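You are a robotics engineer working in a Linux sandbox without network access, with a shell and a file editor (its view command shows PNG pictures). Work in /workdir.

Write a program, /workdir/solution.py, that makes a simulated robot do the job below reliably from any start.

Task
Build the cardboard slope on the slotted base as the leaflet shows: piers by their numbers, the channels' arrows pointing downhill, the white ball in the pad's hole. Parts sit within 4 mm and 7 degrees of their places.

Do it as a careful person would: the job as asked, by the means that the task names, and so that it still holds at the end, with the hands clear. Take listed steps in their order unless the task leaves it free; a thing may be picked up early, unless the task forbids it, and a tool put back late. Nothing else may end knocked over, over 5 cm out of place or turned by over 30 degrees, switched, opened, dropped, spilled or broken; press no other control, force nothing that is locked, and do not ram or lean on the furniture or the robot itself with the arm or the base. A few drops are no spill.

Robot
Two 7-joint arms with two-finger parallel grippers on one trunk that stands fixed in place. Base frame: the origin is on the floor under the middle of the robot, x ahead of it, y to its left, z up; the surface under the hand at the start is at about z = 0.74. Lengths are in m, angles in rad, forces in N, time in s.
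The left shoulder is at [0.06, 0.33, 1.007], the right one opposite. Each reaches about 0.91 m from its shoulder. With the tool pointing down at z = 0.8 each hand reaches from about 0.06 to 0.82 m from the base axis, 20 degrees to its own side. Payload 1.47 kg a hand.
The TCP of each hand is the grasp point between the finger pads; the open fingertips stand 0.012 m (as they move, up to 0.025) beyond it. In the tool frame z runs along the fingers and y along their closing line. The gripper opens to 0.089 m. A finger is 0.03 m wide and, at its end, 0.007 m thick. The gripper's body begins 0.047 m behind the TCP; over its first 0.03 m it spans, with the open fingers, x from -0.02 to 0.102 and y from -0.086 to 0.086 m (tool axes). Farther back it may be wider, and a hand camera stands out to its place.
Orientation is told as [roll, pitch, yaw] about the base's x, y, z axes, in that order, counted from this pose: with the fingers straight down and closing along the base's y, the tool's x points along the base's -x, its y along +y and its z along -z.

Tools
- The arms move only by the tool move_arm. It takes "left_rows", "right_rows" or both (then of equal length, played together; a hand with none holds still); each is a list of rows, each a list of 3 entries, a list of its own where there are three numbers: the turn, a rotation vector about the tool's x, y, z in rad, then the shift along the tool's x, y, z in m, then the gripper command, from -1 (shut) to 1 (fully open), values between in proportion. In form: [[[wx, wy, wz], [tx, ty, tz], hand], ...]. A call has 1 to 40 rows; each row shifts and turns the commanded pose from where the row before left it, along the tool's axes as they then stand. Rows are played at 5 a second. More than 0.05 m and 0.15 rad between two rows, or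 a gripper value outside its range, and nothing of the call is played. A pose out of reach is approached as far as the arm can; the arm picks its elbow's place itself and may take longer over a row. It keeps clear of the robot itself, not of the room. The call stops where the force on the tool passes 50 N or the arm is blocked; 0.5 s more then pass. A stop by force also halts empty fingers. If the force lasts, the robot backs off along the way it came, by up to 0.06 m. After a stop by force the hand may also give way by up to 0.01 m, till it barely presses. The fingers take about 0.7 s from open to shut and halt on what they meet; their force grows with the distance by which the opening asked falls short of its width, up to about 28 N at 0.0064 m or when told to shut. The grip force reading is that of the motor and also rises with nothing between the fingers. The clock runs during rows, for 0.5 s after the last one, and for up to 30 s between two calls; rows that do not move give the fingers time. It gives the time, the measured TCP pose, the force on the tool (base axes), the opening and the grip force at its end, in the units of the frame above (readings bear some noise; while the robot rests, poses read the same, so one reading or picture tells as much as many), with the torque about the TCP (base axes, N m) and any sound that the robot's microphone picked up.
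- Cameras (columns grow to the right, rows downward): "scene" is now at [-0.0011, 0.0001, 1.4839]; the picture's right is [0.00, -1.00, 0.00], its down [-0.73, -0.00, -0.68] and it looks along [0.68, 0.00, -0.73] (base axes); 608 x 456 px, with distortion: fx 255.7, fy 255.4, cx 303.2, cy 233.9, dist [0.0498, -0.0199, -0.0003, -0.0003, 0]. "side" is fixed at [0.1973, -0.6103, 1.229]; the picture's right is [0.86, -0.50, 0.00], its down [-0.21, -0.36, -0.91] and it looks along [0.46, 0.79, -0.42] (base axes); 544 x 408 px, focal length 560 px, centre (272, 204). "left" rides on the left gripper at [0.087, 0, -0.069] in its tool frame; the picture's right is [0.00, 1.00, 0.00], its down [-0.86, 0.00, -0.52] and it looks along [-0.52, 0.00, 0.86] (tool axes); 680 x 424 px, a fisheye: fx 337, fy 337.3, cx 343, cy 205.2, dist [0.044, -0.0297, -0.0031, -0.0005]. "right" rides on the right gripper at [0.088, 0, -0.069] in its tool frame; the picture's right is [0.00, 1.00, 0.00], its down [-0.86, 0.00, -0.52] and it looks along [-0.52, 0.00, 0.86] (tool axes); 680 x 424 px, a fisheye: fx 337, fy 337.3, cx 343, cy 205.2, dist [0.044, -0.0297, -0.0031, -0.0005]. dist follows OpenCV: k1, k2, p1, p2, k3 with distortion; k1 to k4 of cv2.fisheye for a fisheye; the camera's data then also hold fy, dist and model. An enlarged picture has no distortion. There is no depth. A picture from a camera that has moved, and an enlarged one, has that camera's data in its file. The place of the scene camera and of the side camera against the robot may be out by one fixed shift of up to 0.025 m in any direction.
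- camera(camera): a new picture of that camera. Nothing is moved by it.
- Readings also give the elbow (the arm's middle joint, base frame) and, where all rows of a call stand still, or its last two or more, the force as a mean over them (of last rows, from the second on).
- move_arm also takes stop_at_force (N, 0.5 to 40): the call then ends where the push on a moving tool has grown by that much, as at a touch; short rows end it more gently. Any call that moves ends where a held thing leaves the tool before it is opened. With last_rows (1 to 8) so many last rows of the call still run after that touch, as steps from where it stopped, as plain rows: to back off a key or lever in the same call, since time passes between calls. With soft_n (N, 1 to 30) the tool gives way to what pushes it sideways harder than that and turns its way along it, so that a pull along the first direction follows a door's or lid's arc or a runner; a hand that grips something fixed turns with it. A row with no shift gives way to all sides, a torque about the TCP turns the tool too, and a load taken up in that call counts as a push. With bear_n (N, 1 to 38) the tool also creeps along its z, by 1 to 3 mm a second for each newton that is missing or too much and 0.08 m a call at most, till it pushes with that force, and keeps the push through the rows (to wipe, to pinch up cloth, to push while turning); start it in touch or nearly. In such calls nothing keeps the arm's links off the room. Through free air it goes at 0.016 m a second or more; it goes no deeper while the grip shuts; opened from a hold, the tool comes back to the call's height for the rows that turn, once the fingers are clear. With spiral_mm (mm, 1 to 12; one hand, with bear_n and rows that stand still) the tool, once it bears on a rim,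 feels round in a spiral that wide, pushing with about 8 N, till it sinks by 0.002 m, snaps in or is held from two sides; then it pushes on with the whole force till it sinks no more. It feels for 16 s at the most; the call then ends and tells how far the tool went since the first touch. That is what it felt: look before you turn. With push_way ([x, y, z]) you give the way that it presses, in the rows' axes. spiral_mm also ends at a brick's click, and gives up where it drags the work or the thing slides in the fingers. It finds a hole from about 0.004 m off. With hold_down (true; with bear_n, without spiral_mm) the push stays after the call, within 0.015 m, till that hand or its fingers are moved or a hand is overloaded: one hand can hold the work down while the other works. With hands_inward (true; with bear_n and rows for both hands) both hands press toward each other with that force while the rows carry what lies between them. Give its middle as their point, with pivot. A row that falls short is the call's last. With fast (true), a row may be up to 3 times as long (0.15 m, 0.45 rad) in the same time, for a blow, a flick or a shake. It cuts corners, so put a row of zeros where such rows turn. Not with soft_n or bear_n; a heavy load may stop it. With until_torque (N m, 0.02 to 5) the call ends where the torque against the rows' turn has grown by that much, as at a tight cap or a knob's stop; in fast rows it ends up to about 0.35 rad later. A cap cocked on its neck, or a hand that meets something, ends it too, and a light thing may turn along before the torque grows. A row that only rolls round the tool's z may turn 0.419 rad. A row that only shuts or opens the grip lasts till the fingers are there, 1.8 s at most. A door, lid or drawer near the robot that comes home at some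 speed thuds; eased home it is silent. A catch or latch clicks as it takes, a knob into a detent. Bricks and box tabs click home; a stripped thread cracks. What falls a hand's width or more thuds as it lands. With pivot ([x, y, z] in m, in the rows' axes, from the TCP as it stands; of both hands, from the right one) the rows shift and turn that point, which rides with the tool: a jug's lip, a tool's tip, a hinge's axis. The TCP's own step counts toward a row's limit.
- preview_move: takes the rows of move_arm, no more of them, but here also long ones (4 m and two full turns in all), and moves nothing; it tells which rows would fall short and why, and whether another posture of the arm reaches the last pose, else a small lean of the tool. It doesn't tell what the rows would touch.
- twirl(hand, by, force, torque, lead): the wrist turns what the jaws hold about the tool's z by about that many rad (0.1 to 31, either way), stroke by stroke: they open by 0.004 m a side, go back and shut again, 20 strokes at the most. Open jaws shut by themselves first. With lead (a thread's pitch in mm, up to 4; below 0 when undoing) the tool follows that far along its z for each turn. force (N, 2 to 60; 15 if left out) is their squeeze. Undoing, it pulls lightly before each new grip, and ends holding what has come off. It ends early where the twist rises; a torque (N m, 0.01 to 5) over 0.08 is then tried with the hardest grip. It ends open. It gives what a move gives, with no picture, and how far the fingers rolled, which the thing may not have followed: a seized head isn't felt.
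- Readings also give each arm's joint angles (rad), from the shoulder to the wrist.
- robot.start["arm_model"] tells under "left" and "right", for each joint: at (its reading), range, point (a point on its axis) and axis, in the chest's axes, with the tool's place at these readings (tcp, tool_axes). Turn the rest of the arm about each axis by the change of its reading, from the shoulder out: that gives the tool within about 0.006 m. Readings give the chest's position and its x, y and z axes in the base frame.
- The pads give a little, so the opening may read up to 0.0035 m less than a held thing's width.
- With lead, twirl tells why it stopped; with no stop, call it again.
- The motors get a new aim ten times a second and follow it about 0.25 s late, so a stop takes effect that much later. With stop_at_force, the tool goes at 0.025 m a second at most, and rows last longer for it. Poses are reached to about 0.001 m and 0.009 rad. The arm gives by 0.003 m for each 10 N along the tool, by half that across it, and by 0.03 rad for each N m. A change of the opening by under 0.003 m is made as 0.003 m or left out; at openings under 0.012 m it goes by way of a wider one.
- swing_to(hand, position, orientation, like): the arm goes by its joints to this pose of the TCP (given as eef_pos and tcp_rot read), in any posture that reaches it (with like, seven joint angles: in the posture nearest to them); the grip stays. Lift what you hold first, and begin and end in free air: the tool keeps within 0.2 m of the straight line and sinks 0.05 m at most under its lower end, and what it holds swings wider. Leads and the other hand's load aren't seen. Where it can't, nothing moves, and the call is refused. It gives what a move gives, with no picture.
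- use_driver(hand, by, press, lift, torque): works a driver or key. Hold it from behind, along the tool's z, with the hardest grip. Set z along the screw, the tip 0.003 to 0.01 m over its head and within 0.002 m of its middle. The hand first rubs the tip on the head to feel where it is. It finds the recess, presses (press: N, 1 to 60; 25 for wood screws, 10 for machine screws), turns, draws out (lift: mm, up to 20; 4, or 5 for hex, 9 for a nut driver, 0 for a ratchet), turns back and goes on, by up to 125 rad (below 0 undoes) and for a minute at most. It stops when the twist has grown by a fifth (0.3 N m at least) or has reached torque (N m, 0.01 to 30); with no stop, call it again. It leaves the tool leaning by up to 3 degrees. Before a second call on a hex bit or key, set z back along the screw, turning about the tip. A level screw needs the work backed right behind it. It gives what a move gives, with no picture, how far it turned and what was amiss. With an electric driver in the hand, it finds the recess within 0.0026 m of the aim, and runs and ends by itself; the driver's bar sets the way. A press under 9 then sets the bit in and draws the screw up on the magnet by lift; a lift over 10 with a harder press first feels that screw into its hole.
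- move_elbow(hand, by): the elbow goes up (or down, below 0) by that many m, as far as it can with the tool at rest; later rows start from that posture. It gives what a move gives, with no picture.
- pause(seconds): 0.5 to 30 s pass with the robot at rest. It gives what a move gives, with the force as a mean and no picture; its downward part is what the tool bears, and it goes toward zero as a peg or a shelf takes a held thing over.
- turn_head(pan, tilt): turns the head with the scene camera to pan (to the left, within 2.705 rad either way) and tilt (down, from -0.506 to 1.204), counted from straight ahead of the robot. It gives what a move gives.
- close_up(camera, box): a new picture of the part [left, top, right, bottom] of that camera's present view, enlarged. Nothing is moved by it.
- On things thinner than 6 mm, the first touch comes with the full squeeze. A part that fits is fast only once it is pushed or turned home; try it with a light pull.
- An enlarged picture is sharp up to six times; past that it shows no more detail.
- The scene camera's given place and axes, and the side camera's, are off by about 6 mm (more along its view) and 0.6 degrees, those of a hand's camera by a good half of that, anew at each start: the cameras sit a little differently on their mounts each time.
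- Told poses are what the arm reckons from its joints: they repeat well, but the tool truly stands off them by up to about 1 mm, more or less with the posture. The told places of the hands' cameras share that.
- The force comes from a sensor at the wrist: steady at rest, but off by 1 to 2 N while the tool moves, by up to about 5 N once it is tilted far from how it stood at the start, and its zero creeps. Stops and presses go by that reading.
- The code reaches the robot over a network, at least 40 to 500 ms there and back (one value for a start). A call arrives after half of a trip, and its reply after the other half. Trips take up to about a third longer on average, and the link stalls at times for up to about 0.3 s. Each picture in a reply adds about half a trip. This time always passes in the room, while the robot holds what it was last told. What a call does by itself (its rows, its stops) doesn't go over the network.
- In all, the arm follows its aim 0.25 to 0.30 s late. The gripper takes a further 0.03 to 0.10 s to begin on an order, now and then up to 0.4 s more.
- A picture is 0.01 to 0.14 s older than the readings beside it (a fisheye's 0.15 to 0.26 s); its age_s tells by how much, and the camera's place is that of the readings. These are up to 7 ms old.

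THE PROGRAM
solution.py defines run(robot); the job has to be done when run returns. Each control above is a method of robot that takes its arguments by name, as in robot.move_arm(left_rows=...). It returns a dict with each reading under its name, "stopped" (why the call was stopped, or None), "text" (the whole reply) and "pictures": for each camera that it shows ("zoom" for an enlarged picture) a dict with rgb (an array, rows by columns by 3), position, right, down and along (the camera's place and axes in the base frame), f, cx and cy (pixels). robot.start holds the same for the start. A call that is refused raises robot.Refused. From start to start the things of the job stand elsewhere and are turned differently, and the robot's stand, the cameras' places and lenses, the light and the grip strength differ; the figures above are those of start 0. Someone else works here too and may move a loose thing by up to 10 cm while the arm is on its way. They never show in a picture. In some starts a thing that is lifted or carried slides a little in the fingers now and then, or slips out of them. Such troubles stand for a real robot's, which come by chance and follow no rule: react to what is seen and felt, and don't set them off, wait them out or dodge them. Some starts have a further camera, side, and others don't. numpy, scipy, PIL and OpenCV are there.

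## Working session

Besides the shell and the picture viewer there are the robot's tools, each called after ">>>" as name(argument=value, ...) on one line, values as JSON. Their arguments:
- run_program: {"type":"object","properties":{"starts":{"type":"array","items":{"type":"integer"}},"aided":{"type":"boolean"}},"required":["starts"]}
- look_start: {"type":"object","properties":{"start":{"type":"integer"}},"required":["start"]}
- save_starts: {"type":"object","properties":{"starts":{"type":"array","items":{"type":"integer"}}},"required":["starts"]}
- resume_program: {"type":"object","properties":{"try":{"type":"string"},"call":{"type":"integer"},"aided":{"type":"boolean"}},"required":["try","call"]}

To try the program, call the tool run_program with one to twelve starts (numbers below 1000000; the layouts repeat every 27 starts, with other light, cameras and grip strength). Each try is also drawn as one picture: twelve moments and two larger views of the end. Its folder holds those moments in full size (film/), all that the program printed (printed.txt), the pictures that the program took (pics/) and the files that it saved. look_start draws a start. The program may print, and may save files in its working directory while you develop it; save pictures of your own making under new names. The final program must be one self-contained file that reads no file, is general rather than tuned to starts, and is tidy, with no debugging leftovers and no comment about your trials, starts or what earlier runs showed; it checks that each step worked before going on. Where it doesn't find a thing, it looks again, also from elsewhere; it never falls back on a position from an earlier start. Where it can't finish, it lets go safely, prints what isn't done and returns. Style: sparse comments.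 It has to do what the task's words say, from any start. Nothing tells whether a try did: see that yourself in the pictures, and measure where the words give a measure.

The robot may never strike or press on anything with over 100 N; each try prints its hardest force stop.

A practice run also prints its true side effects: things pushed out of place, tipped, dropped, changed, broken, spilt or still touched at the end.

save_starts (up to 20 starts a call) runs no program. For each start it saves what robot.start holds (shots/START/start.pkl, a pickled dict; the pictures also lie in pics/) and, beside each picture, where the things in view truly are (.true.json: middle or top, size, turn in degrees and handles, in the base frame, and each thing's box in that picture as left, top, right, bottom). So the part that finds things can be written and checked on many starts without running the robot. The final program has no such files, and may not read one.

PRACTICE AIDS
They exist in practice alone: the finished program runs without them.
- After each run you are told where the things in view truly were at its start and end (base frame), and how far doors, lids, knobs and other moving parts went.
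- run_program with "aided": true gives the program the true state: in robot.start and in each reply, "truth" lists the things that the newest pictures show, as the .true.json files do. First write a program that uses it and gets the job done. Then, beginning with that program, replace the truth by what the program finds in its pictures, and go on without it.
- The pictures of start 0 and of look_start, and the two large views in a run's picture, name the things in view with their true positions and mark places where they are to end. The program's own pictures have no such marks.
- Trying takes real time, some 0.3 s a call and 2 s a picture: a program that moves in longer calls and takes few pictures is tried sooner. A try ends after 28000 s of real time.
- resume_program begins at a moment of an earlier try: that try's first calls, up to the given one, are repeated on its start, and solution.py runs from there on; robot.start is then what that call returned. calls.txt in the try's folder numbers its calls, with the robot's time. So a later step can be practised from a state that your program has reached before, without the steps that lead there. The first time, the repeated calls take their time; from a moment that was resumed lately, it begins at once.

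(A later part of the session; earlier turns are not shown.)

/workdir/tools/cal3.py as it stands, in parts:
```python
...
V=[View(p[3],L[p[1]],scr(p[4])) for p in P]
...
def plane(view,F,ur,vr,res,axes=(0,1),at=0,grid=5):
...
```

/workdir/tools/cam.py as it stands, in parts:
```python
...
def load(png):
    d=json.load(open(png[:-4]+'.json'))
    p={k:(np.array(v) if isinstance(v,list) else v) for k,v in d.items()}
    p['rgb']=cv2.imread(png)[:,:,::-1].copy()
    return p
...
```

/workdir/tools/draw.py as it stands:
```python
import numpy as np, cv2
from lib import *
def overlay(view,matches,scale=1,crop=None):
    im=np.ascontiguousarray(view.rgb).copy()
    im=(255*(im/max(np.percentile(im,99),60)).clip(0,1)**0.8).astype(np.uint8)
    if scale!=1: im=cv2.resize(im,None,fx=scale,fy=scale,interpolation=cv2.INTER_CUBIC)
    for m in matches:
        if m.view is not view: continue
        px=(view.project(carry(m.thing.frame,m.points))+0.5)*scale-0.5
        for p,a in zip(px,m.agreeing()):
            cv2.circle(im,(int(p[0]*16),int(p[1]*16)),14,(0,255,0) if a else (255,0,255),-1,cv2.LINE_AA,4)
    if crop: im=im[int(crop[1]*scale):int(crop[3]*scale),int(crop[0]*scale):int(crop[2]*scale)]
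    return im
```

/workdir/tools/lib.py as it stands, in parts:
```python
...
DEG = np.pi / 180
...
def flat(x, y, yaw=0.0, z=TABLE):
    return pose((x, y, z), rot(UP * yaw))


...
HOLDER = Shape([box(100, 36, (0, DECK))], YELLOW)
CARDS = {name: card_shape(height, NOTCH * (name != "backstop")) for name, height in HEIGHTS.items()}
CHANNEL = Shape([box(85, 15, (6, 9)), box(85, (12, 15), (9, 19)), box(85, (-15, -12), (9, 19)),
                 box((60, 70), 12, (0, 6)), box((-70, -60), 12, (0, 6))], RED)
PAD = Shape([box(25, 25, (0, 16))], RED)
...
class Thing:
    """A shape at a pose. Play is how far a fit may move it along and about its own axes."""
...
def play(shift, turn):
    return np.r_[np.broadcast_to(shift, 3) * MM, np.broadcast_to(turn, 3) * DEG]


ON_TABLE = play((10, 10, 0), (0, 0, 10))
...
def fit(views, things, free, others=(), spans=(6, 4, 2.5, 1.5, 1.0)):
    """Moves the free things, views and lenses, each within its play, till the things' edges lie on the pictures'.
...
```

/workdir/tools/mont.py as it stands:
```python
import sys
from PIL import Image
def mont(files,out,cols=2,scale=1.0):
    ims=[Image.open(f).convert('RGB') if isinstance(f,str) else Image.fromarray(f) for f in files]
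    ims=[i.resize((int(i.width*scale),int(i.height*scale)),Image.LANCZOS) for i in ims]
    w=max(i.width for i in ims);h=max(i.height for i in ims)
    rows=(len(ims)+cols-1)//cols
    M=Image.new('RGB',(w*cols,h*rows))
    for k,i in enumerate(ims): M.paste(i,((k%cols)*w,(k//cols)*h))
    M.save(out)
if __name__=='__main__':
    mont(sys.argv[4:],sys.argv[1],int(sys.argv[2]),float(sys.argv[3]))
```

View /workdir/view/a.png

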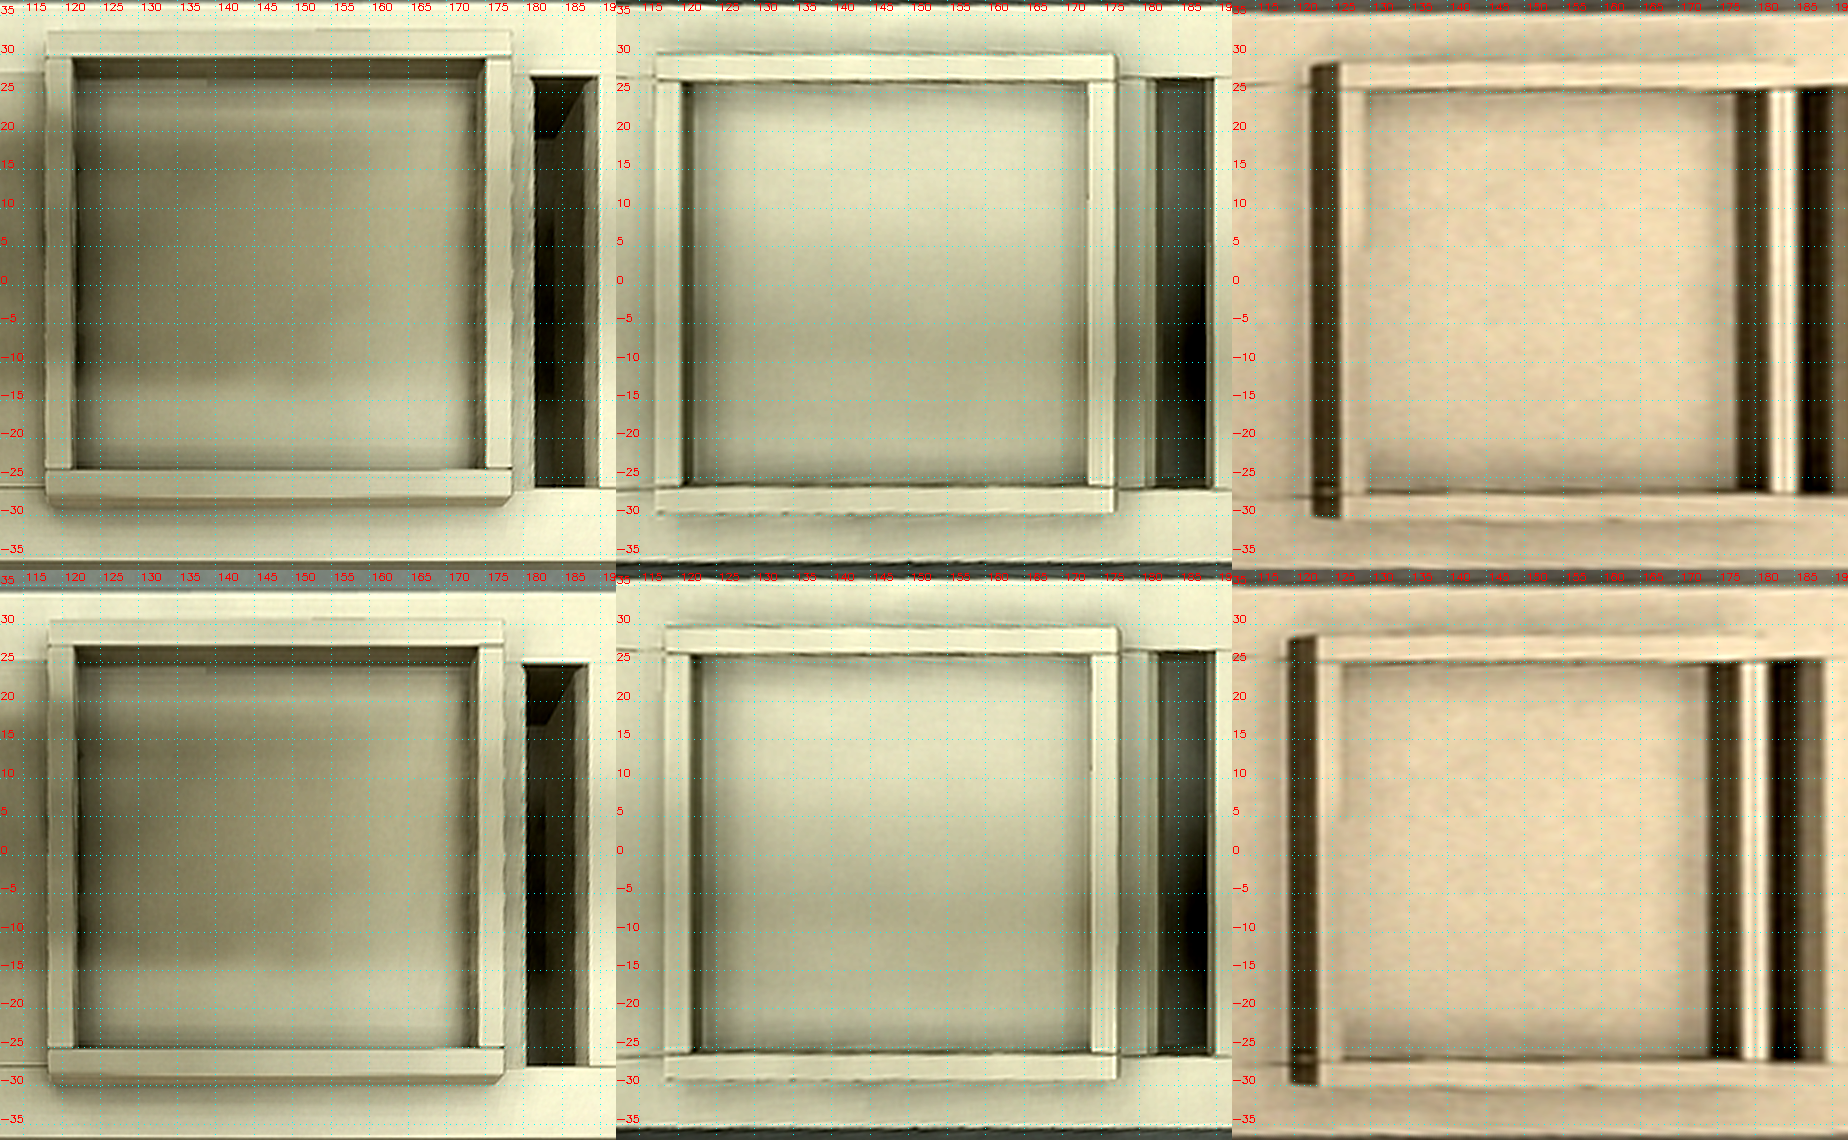

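```bash
cd /workdir; cat > tools/cal4.py <<'E'
from cal3 import *
np.set_printoptions(precision=2,suppress=True,linewidth=200)
def show(t): print(t.name,round(t.fit,2),t.frame[:3,3]*1000,Rotation.from_matrix(t.frame[:3,:3]).as_euler('xyz')/DEG)
pad=Thing('pad',PAD,flat(.654,-.199,31*DEG)); fit(V[11:13],[pad],{pad:ON_TABLE}); show(pad)
ch=Thing('ch',CHANNEL,flat(.66,-.055,-97*DEG)); fit([V[13],V[7],V[2],V[3]],[ch],{ch:ON_TABLE}); show(ch)
ch2=Thing('ch2',CHANNEL,flat(.736,.015,-92*DEG)); fit([V[13],V[7],V[2],V[1]],[ch2],{ch2:ON_TABLE}); show(ch2)
cards=[Thing(n,CARDS[n],flat(x,y,-92*DEG,.746)) for n,x,y in (('pier 1',.638,.217),('pier 2',.643,.337),('pier 3',.637,.177),('pier 4',.641,.297),('backstop',.64,.257))]
hold=Thing('holder',HOLDER,flat(.64,.257,-92*DEG))
m=fit([V[i] for i in (0,4,5,6,8,9,14)],cards+[hold],{**{c:play((3,3,0),(0,3,3)) for c in cards},hold:ON_TABLE})
for c in cards+[hold]: show(c)
ims=[plane(V[12],pad.frame,(-30,30),(-30,30),.1,at=16),plane(V[4],cards[2].frame,(-30,30),(15,75),.1,axes=(1,2),at=3),plane(V[9],cards[1].frame,(-30,30),(40,100),.1,axes=(1,2),at=-3)]
mont(ims,'/workdir/view/a.png',3,1)
mont([plane(V[13],ch.frame,(-90,90),(-18,18),.1,at=9),plane(V[2],ch2.frame,(-90,90),(-6,24),.1,axes=(0,2),at=-15),plane(V[2],ch.frame,(-90,90),(-6,24),.1,axes=(0,2),at=-15)],'/workdir/view/b.png',1,1)
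from draw import overlay
mont([overlay(V[i],m) for i in (0,4,5,8,9,14)],'/workdir/view/c.png',3,.85)
E
cd tools; python cal4.py
```

```text
pad 1.0 [ 654.67 -196.57  740.  ] [ 0.    0.   30.92]
ch 0.63 [659.38 -53.23 740.  ] [  0.     0.   -97.13]
ch2 0.58 [736.7  17.8 740. ] [  0.     0.   -91.75]
pier 1 0.54 [640.01 219.69 746.  ] [ -0.     0.6  -92.09]
pier 2 0.86 [644.04 340.08 746.  ] [  0.01   0.26 -93.13]
pier 3 0.43 [637.89 178.64 745.99] [  0.    -0.07 -92.2 ]
pier 4 0.5 [642.42 299.37 745.99] [ -0.     0.06 -92.41]
backstop 0.59 [641.48 259.43 746.  ] [ -0.     0.33 -92.5 ]
holder 0.49 [641.03 258.84 740.  ] [  0.     0.   -92.06]/workdir/tools/cal3.py:16: RuntimeWarning: invalid value encountered in divide
  lo,hi=np.percentile(im,[0.5,99.5]); im=((im-lo)/(hi-lo)*255).clip(0,255).astype(np.uint8)
/workdir/tools/cal3.py:16: RuntimeWarning: invalid value encountered in cast
  lo,hi=np.percentile(im,[0.5,99.5]); im=((im-lo)/(hi-lo)*255).clip(0,255).astype(np.uint8)
```

View /workdir/view/a.png

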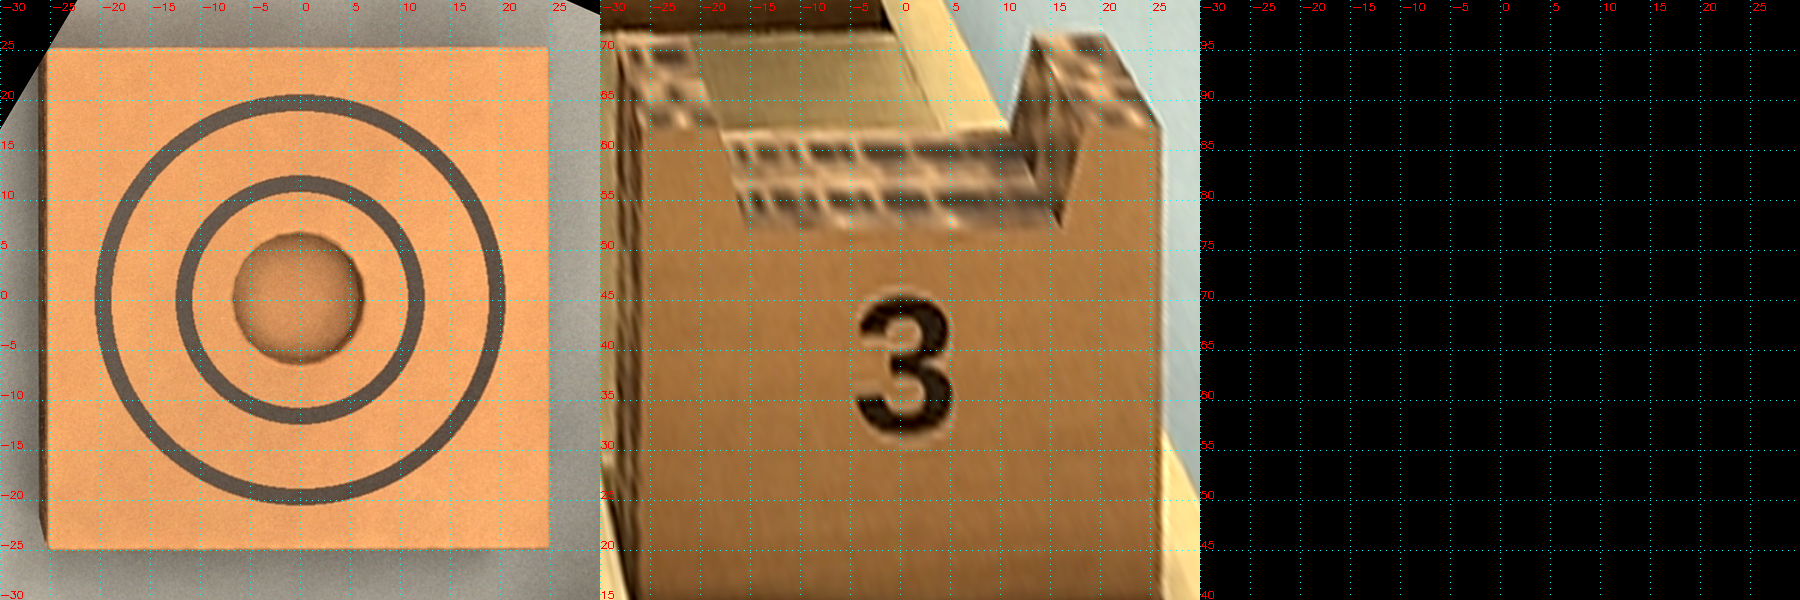

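View /workdir/view/b.png

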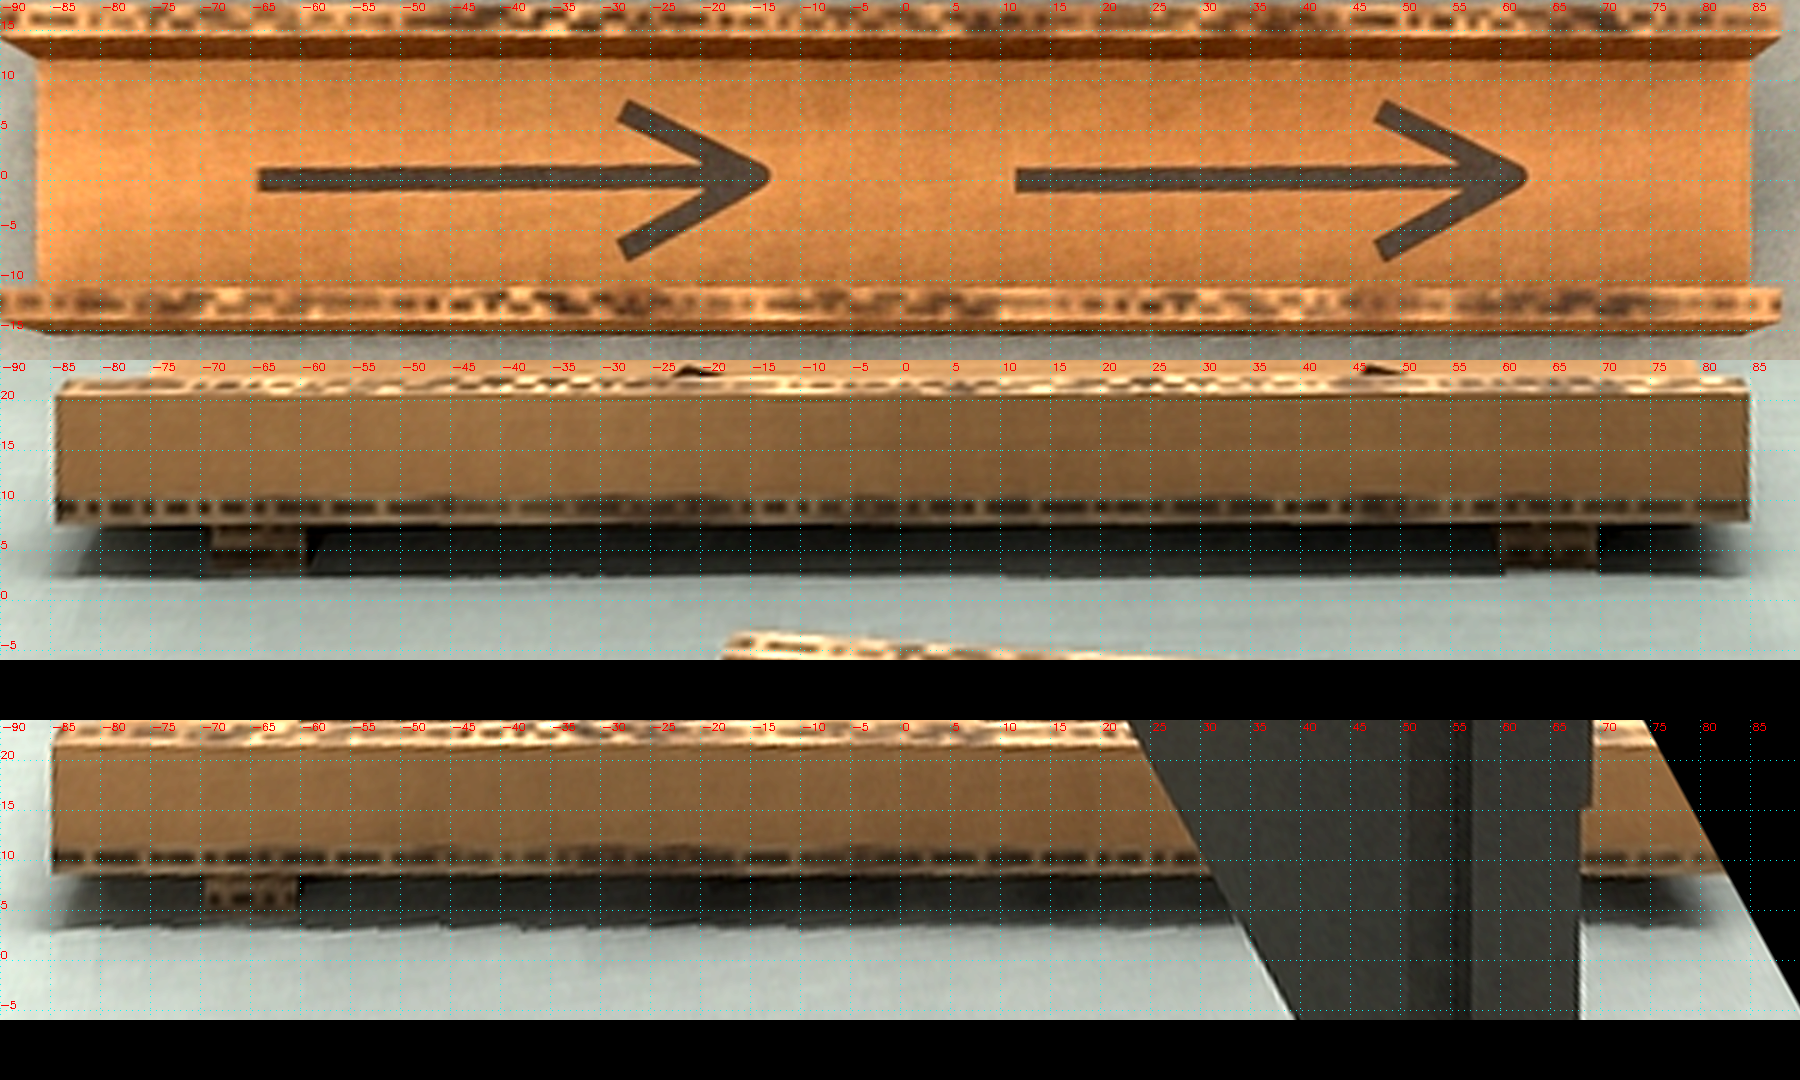

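View /workdir/view/c.png

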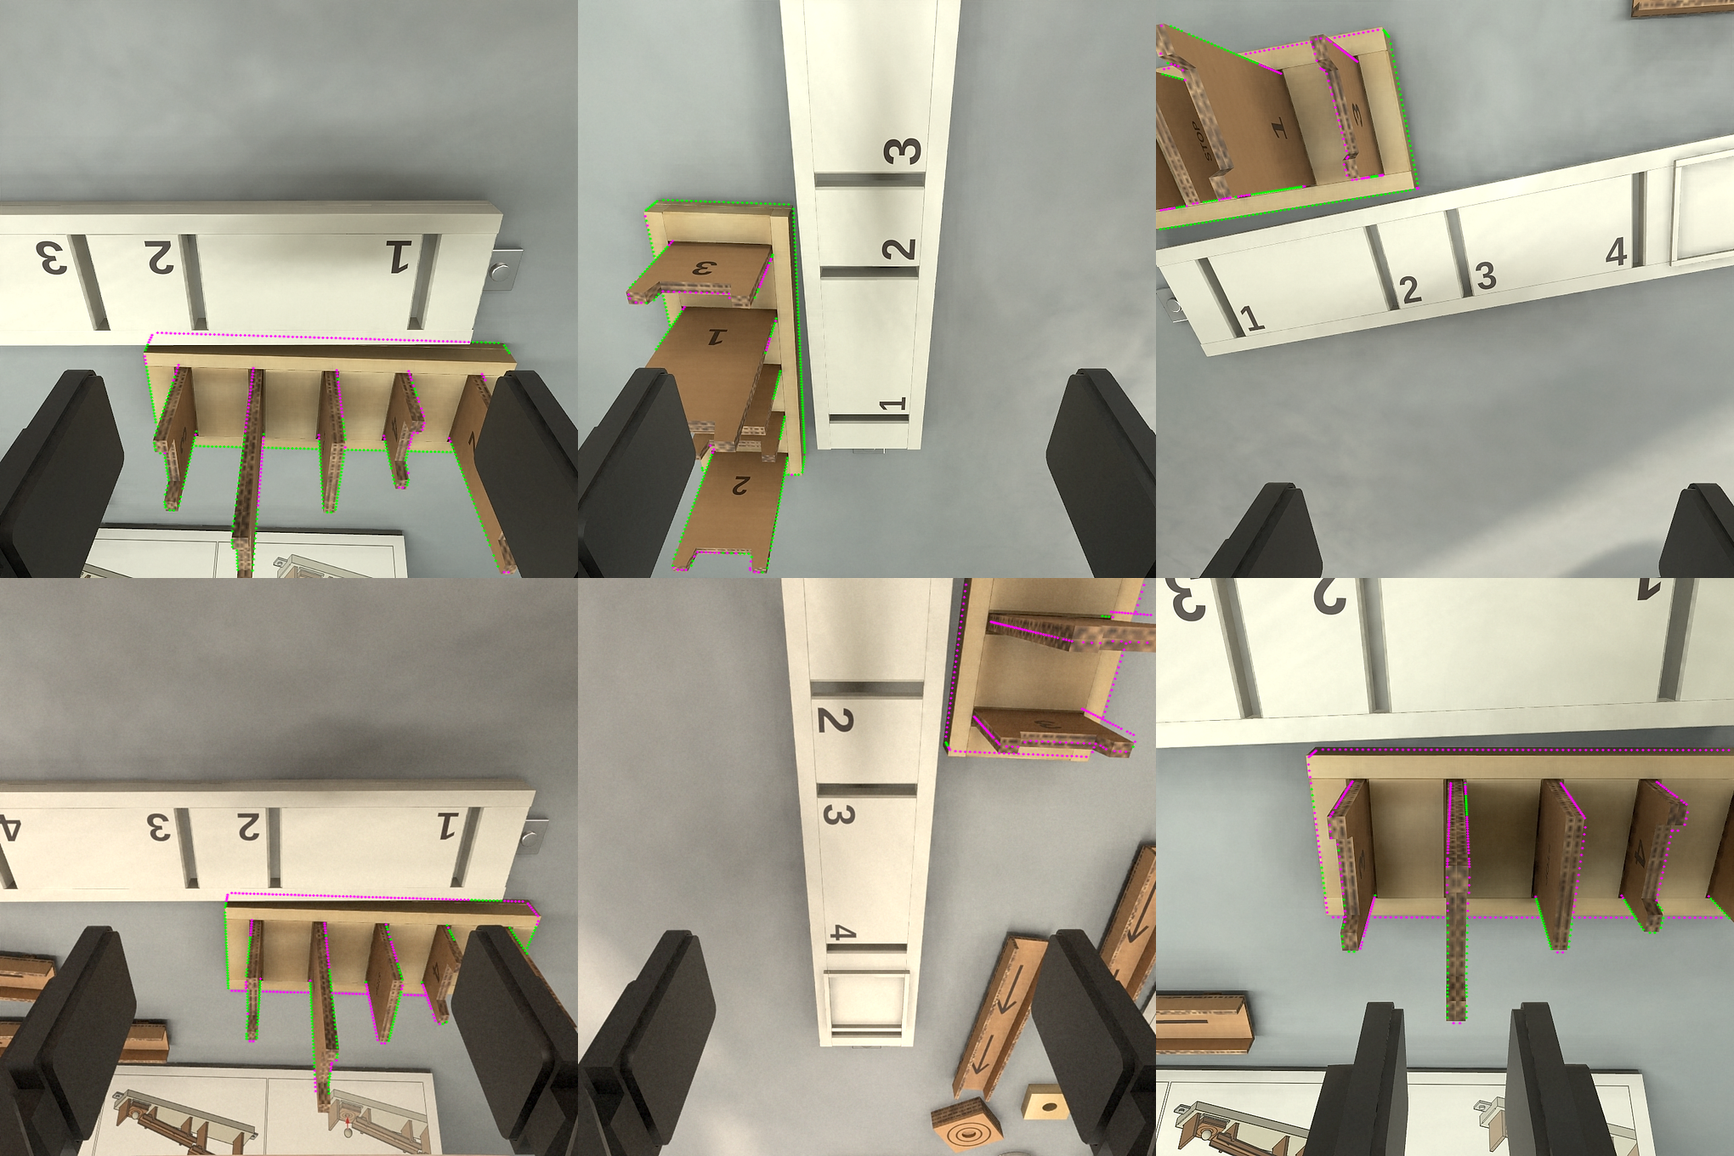

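```bash
cd /workdir; python - <<'E'
import pickle
s=pickle.load(open('shots/0/start.pkl','rb'))
for h in ('left','right'):
    m=s['arm_model'][h]
    print(h,{k:v for k,v in m.items() if k!='joints'})
    for j in m['joints']: print(j)
E
grep -rh -A6 "short" runs/00[4-8]*/printed.txt | head -20 | cut -c1-400
```

```text
left {'at': [1.16029, -0.66986, -0.66061, 2.17555, -0.38903, 1.52804, -2.50874], 'range': [[-3.05433, 3.05433], [-2.02458, 2.05949], [-3.05433, 3.05433], [-0.05236, 3.15905], [-3.05433, 3.05433], [-1.65806, 3.10669], [-3.05433, 3.05433]], 'point': [[0.06, 0.33, 0.0], [0.06, 0.33, 0.0], [-0.0126, 0.4968, 0.2297], [0.0299, 0.4798, 0.2554], [0.3261, 0.3001, 0.3125], [0.3261, 0.3001, 0.3125], [0.3874, 0.2551, 0.2155]], 'axis': [[0.0, 0.0, -1.0], [0.917, 0.399, 0.0], [0.2477, -0.5693, -0.784], [0.5322, 0.7561, -0.3809], [-0.8068, 0.5893, 0.0425], [0.5897, 0.8076, -0.0021], [0.001, 0.0018, 1.0]], 'slides': [False, False, False, False, False, False, False], 'tcp': [0.3873, 0.2548, 0.0657], 'tool_axes': [[-1.0, -0.0022, 0.001], [-0.0022, 1.0, -0.0018], [-0.001, -0.0018, -1.0]]}
{'stopped': None, 'text': 'right hand would fall short: row 5, 6, 7 (row 5: the arm is stretched; short by 0.029 m and 0.0 rad; no clear posture reaches the last pose from here)', 'right hand would fall short': 'row 5, 6, 7 (row 5: the arm is stretched; short by 0.029 m and 0.0 rad; no clear posture reaches the last pose from here)', 'pictures': {}}
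--
left [0.64, 0.36, 0.83] [(-170, '(row 7: joint 7 at its end (1 is at the shoulder); short by 0.006 m and 0.052 rad; another'), (-90, '(row 7: joint 7 at its end (1 is at the shoulder); short by 0.015 m and 0.07 rad; another '), (-25, 'ok'), (0, 'ok'), (10, 'ok'), (25, 'ok'), (45, 'ok'), (90, 'ok')]
left [0.68, 0.15, 0.83] [(-170, '(row 8: joint 7 at its end (1 is at the shoulder); short by 0.012 m and 0.122 rad; another'), (-90, '(row 8: joint 7 at its end (1 is at the shoulder); short by 0.022 m and 0.122 rad; another'), (-25, 'ok'), (0, 'ok'), (10, 'ok'), (25, 'ok'), (45, 'ok'), (90, 'ok')]
left [0.69, 0.03, 0.83] [(-170, '(row 8: joint 7 at its end (1 is at the shoulder); short by 0.013 m and 0.122 rad; another'), (-90, '(row 8: joint 7 at its end (1 is at the shoulder); short by 0.017 m and 0.07 rad; another '), (-25, 'ok'), (0, 'ok'), (10, 'ok'), (25, 'ok'), (45, 'ok'), (90, 'ok')]
left [0.55, 0.3, 0.83] [(-170, '(row 8: joint 7 at its end (1 is at the shoulder); short by 0.008 m and 0.087 rad; another'), (-90, '(row 8: joint 7 at its end (1 is at the shoulder); short by 0.011 m and 0.07 rad; another '), (-25, 'ok'), (0, 'ok'), (10, 'ok'), (25, 'ok'), (45, 'ok'), (90, 'ok')]
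left [0.55, -0.05, 0.83] [(-170, '(row 9: joint 7 at its end (1 is at the shoulder); short by 0.01 m and 0.087 rad; another '), (-90, '(row 10: joint 7 at its end (1 is at the shoulder); short by 0.008 m and 0.035 rad; anothe'), (-25, 'ok'), (0, 'ok'), (10, 'ok'), (25, 'ok'), (45, 'ok'), (90, 'ok')]
left [0.55, -0.22, 0.81] [(-170, '(row 9: joint 7 at its end (1 is at the shoulder); short by 0.006 m and 0.035 rad; no clea'), (-90, '(row 9: the arm would meet the other arm; short by 0.02 m and 0.052 rad; no clear posture '), (-25, '(row 9: the arm would meet the other arm; short by 0.022 m and 0.017 rad; no clear posture'), (0, '(row 9: the arm would meet the other arm; short by 0.022 m and 0.
right [0.55, -0.22, 0.81] [(-170, 'ok'), (-90, 'ok'), (-25, 'ok'), (0, 'ok'), (10, 'ok'), (25, 'ok'), (45, 'ok'), (90, '(row 9: joint 7 at its end (1 is at the shoulder); short by 0.017 m and 0.105 rad; another')]
right [0.55, 0.0, 0.81] [(-170, 'ok'), (-90, 'ok'), (-25, 'ok'), (0, 'ok'), (10, 'ok'), (25, 'ok'), (45, 'ok'), (90, '(row 10: joint 7 at its end (1 is at the shoulder); short by 0.011 m and 0.052 rad; anothe')]
right [0.55, 0.25, 0.85] [(-170, '(row 15: the arm would meet the other arm; short by 0.022 m and 0.122 rad; no clear postur'), (-90, '(row 8: the arm would meet the other arm; short by 0.006 m and 0.017 rad; no clear posture'), (-25, '(row 8: the arm would meet the other arm; short by 0.006 m and 0.0 rad; no clear posture r'), (0, '(row 8: the arm would meet the other arm; short by 0.005 m and 0.
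right [0.55, -0.38, 0.77] [(-170, 'ok'), (-90, 'ok'), (-25, 'ok'), (0, 'ok'), (10, 'ok'), (25, 'ok'), (45, '(row 9: joint 7 at its end (1 is at the shoulder); short by 0.007 m and 0.017 rad; another'), (90, '(row 8: joint 7 at its end (1 is at the shoulder); short by 0.029 m and 0.122 rad; another')]
right [0.7, -0.1, 0.77] [(-170, 'ok'), (-90, 'ok'), (-25, 'ok'), (0, 'ok'), (10, 'ok'), (25, 'ok'), (45, '(row 10: joint 7 at its end (1 is at the shoulder); short by 0.016 m and 0.035 rad; anothe'), (90, '(row 8: joint 7 at its end (1 is at the shoulder); short by 0.025 m and 0.105 rad; another')]
right hand would fall short: row 8, 9, 10, 11, 12, 13 (row 8: joint 7 at its end (1 is at the shoulder); short by 0.025 m and 0.105 rad; another posture of the arm reaches the last pose)
right t 56.1 err [-0.6 -0.3  0.3] [-0.006  0.003 -0.005] None [] F [-0.3, 0.1, -0.2] w 0.0888 0.1 [0.473, -0.175, -0.143, 2.276, -0.033, 1.044, -1.216]
left t 59.7 err [17.9 34.5 14.6] [0.131 0.135 0.247] None [] F [-0.2, 0.6, -0.4] w 0.0888 0.2 [2.349, -2.025, -0.983, 2.26, -1.525, 1.412, -3.061]
right t 61.0 err [-0.4 -0.2  0.4] [-0.005  0.004 -0.001] None [] F [0.0, 0.2, -0.2] w 0.0888 0.0 [0.473, -0.175, -0.143, 2.276, -0.033, 1.044, -1.22]
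right t 64.2 err [-0.4 -0.2  0.5] [-0.005  0.004 -0.001] None [] F [-0.1, 0.3, -0.3] w 0.0447 0.1 [0.473, -0.175, -0.143, 2.276, -0.033, 1.044, -1.22]
right t 67.1 err [-0.4 -0.2  0.5] [-0.005  0.004 -0.001] None [] F [0.0, 0.2, -0.3] w 0.0216 0.0 [0.473, -0.175, -0.143, 2.276, -0.033, 1.044, -1.22]
right t 70.2 err [-0.4 -0.2  0.4] [-0.005  0.004 -0.001] None [] F [-0.1, 0.2, -0.3] w 0.0057 0.1 [0.473, -0.175, -0.143, 2.276, -0.033, 1.044, -1.22]Traceback (most recent call last):
  File "<stdin>", line 6, in <module>
KeyError: 'joints'
```

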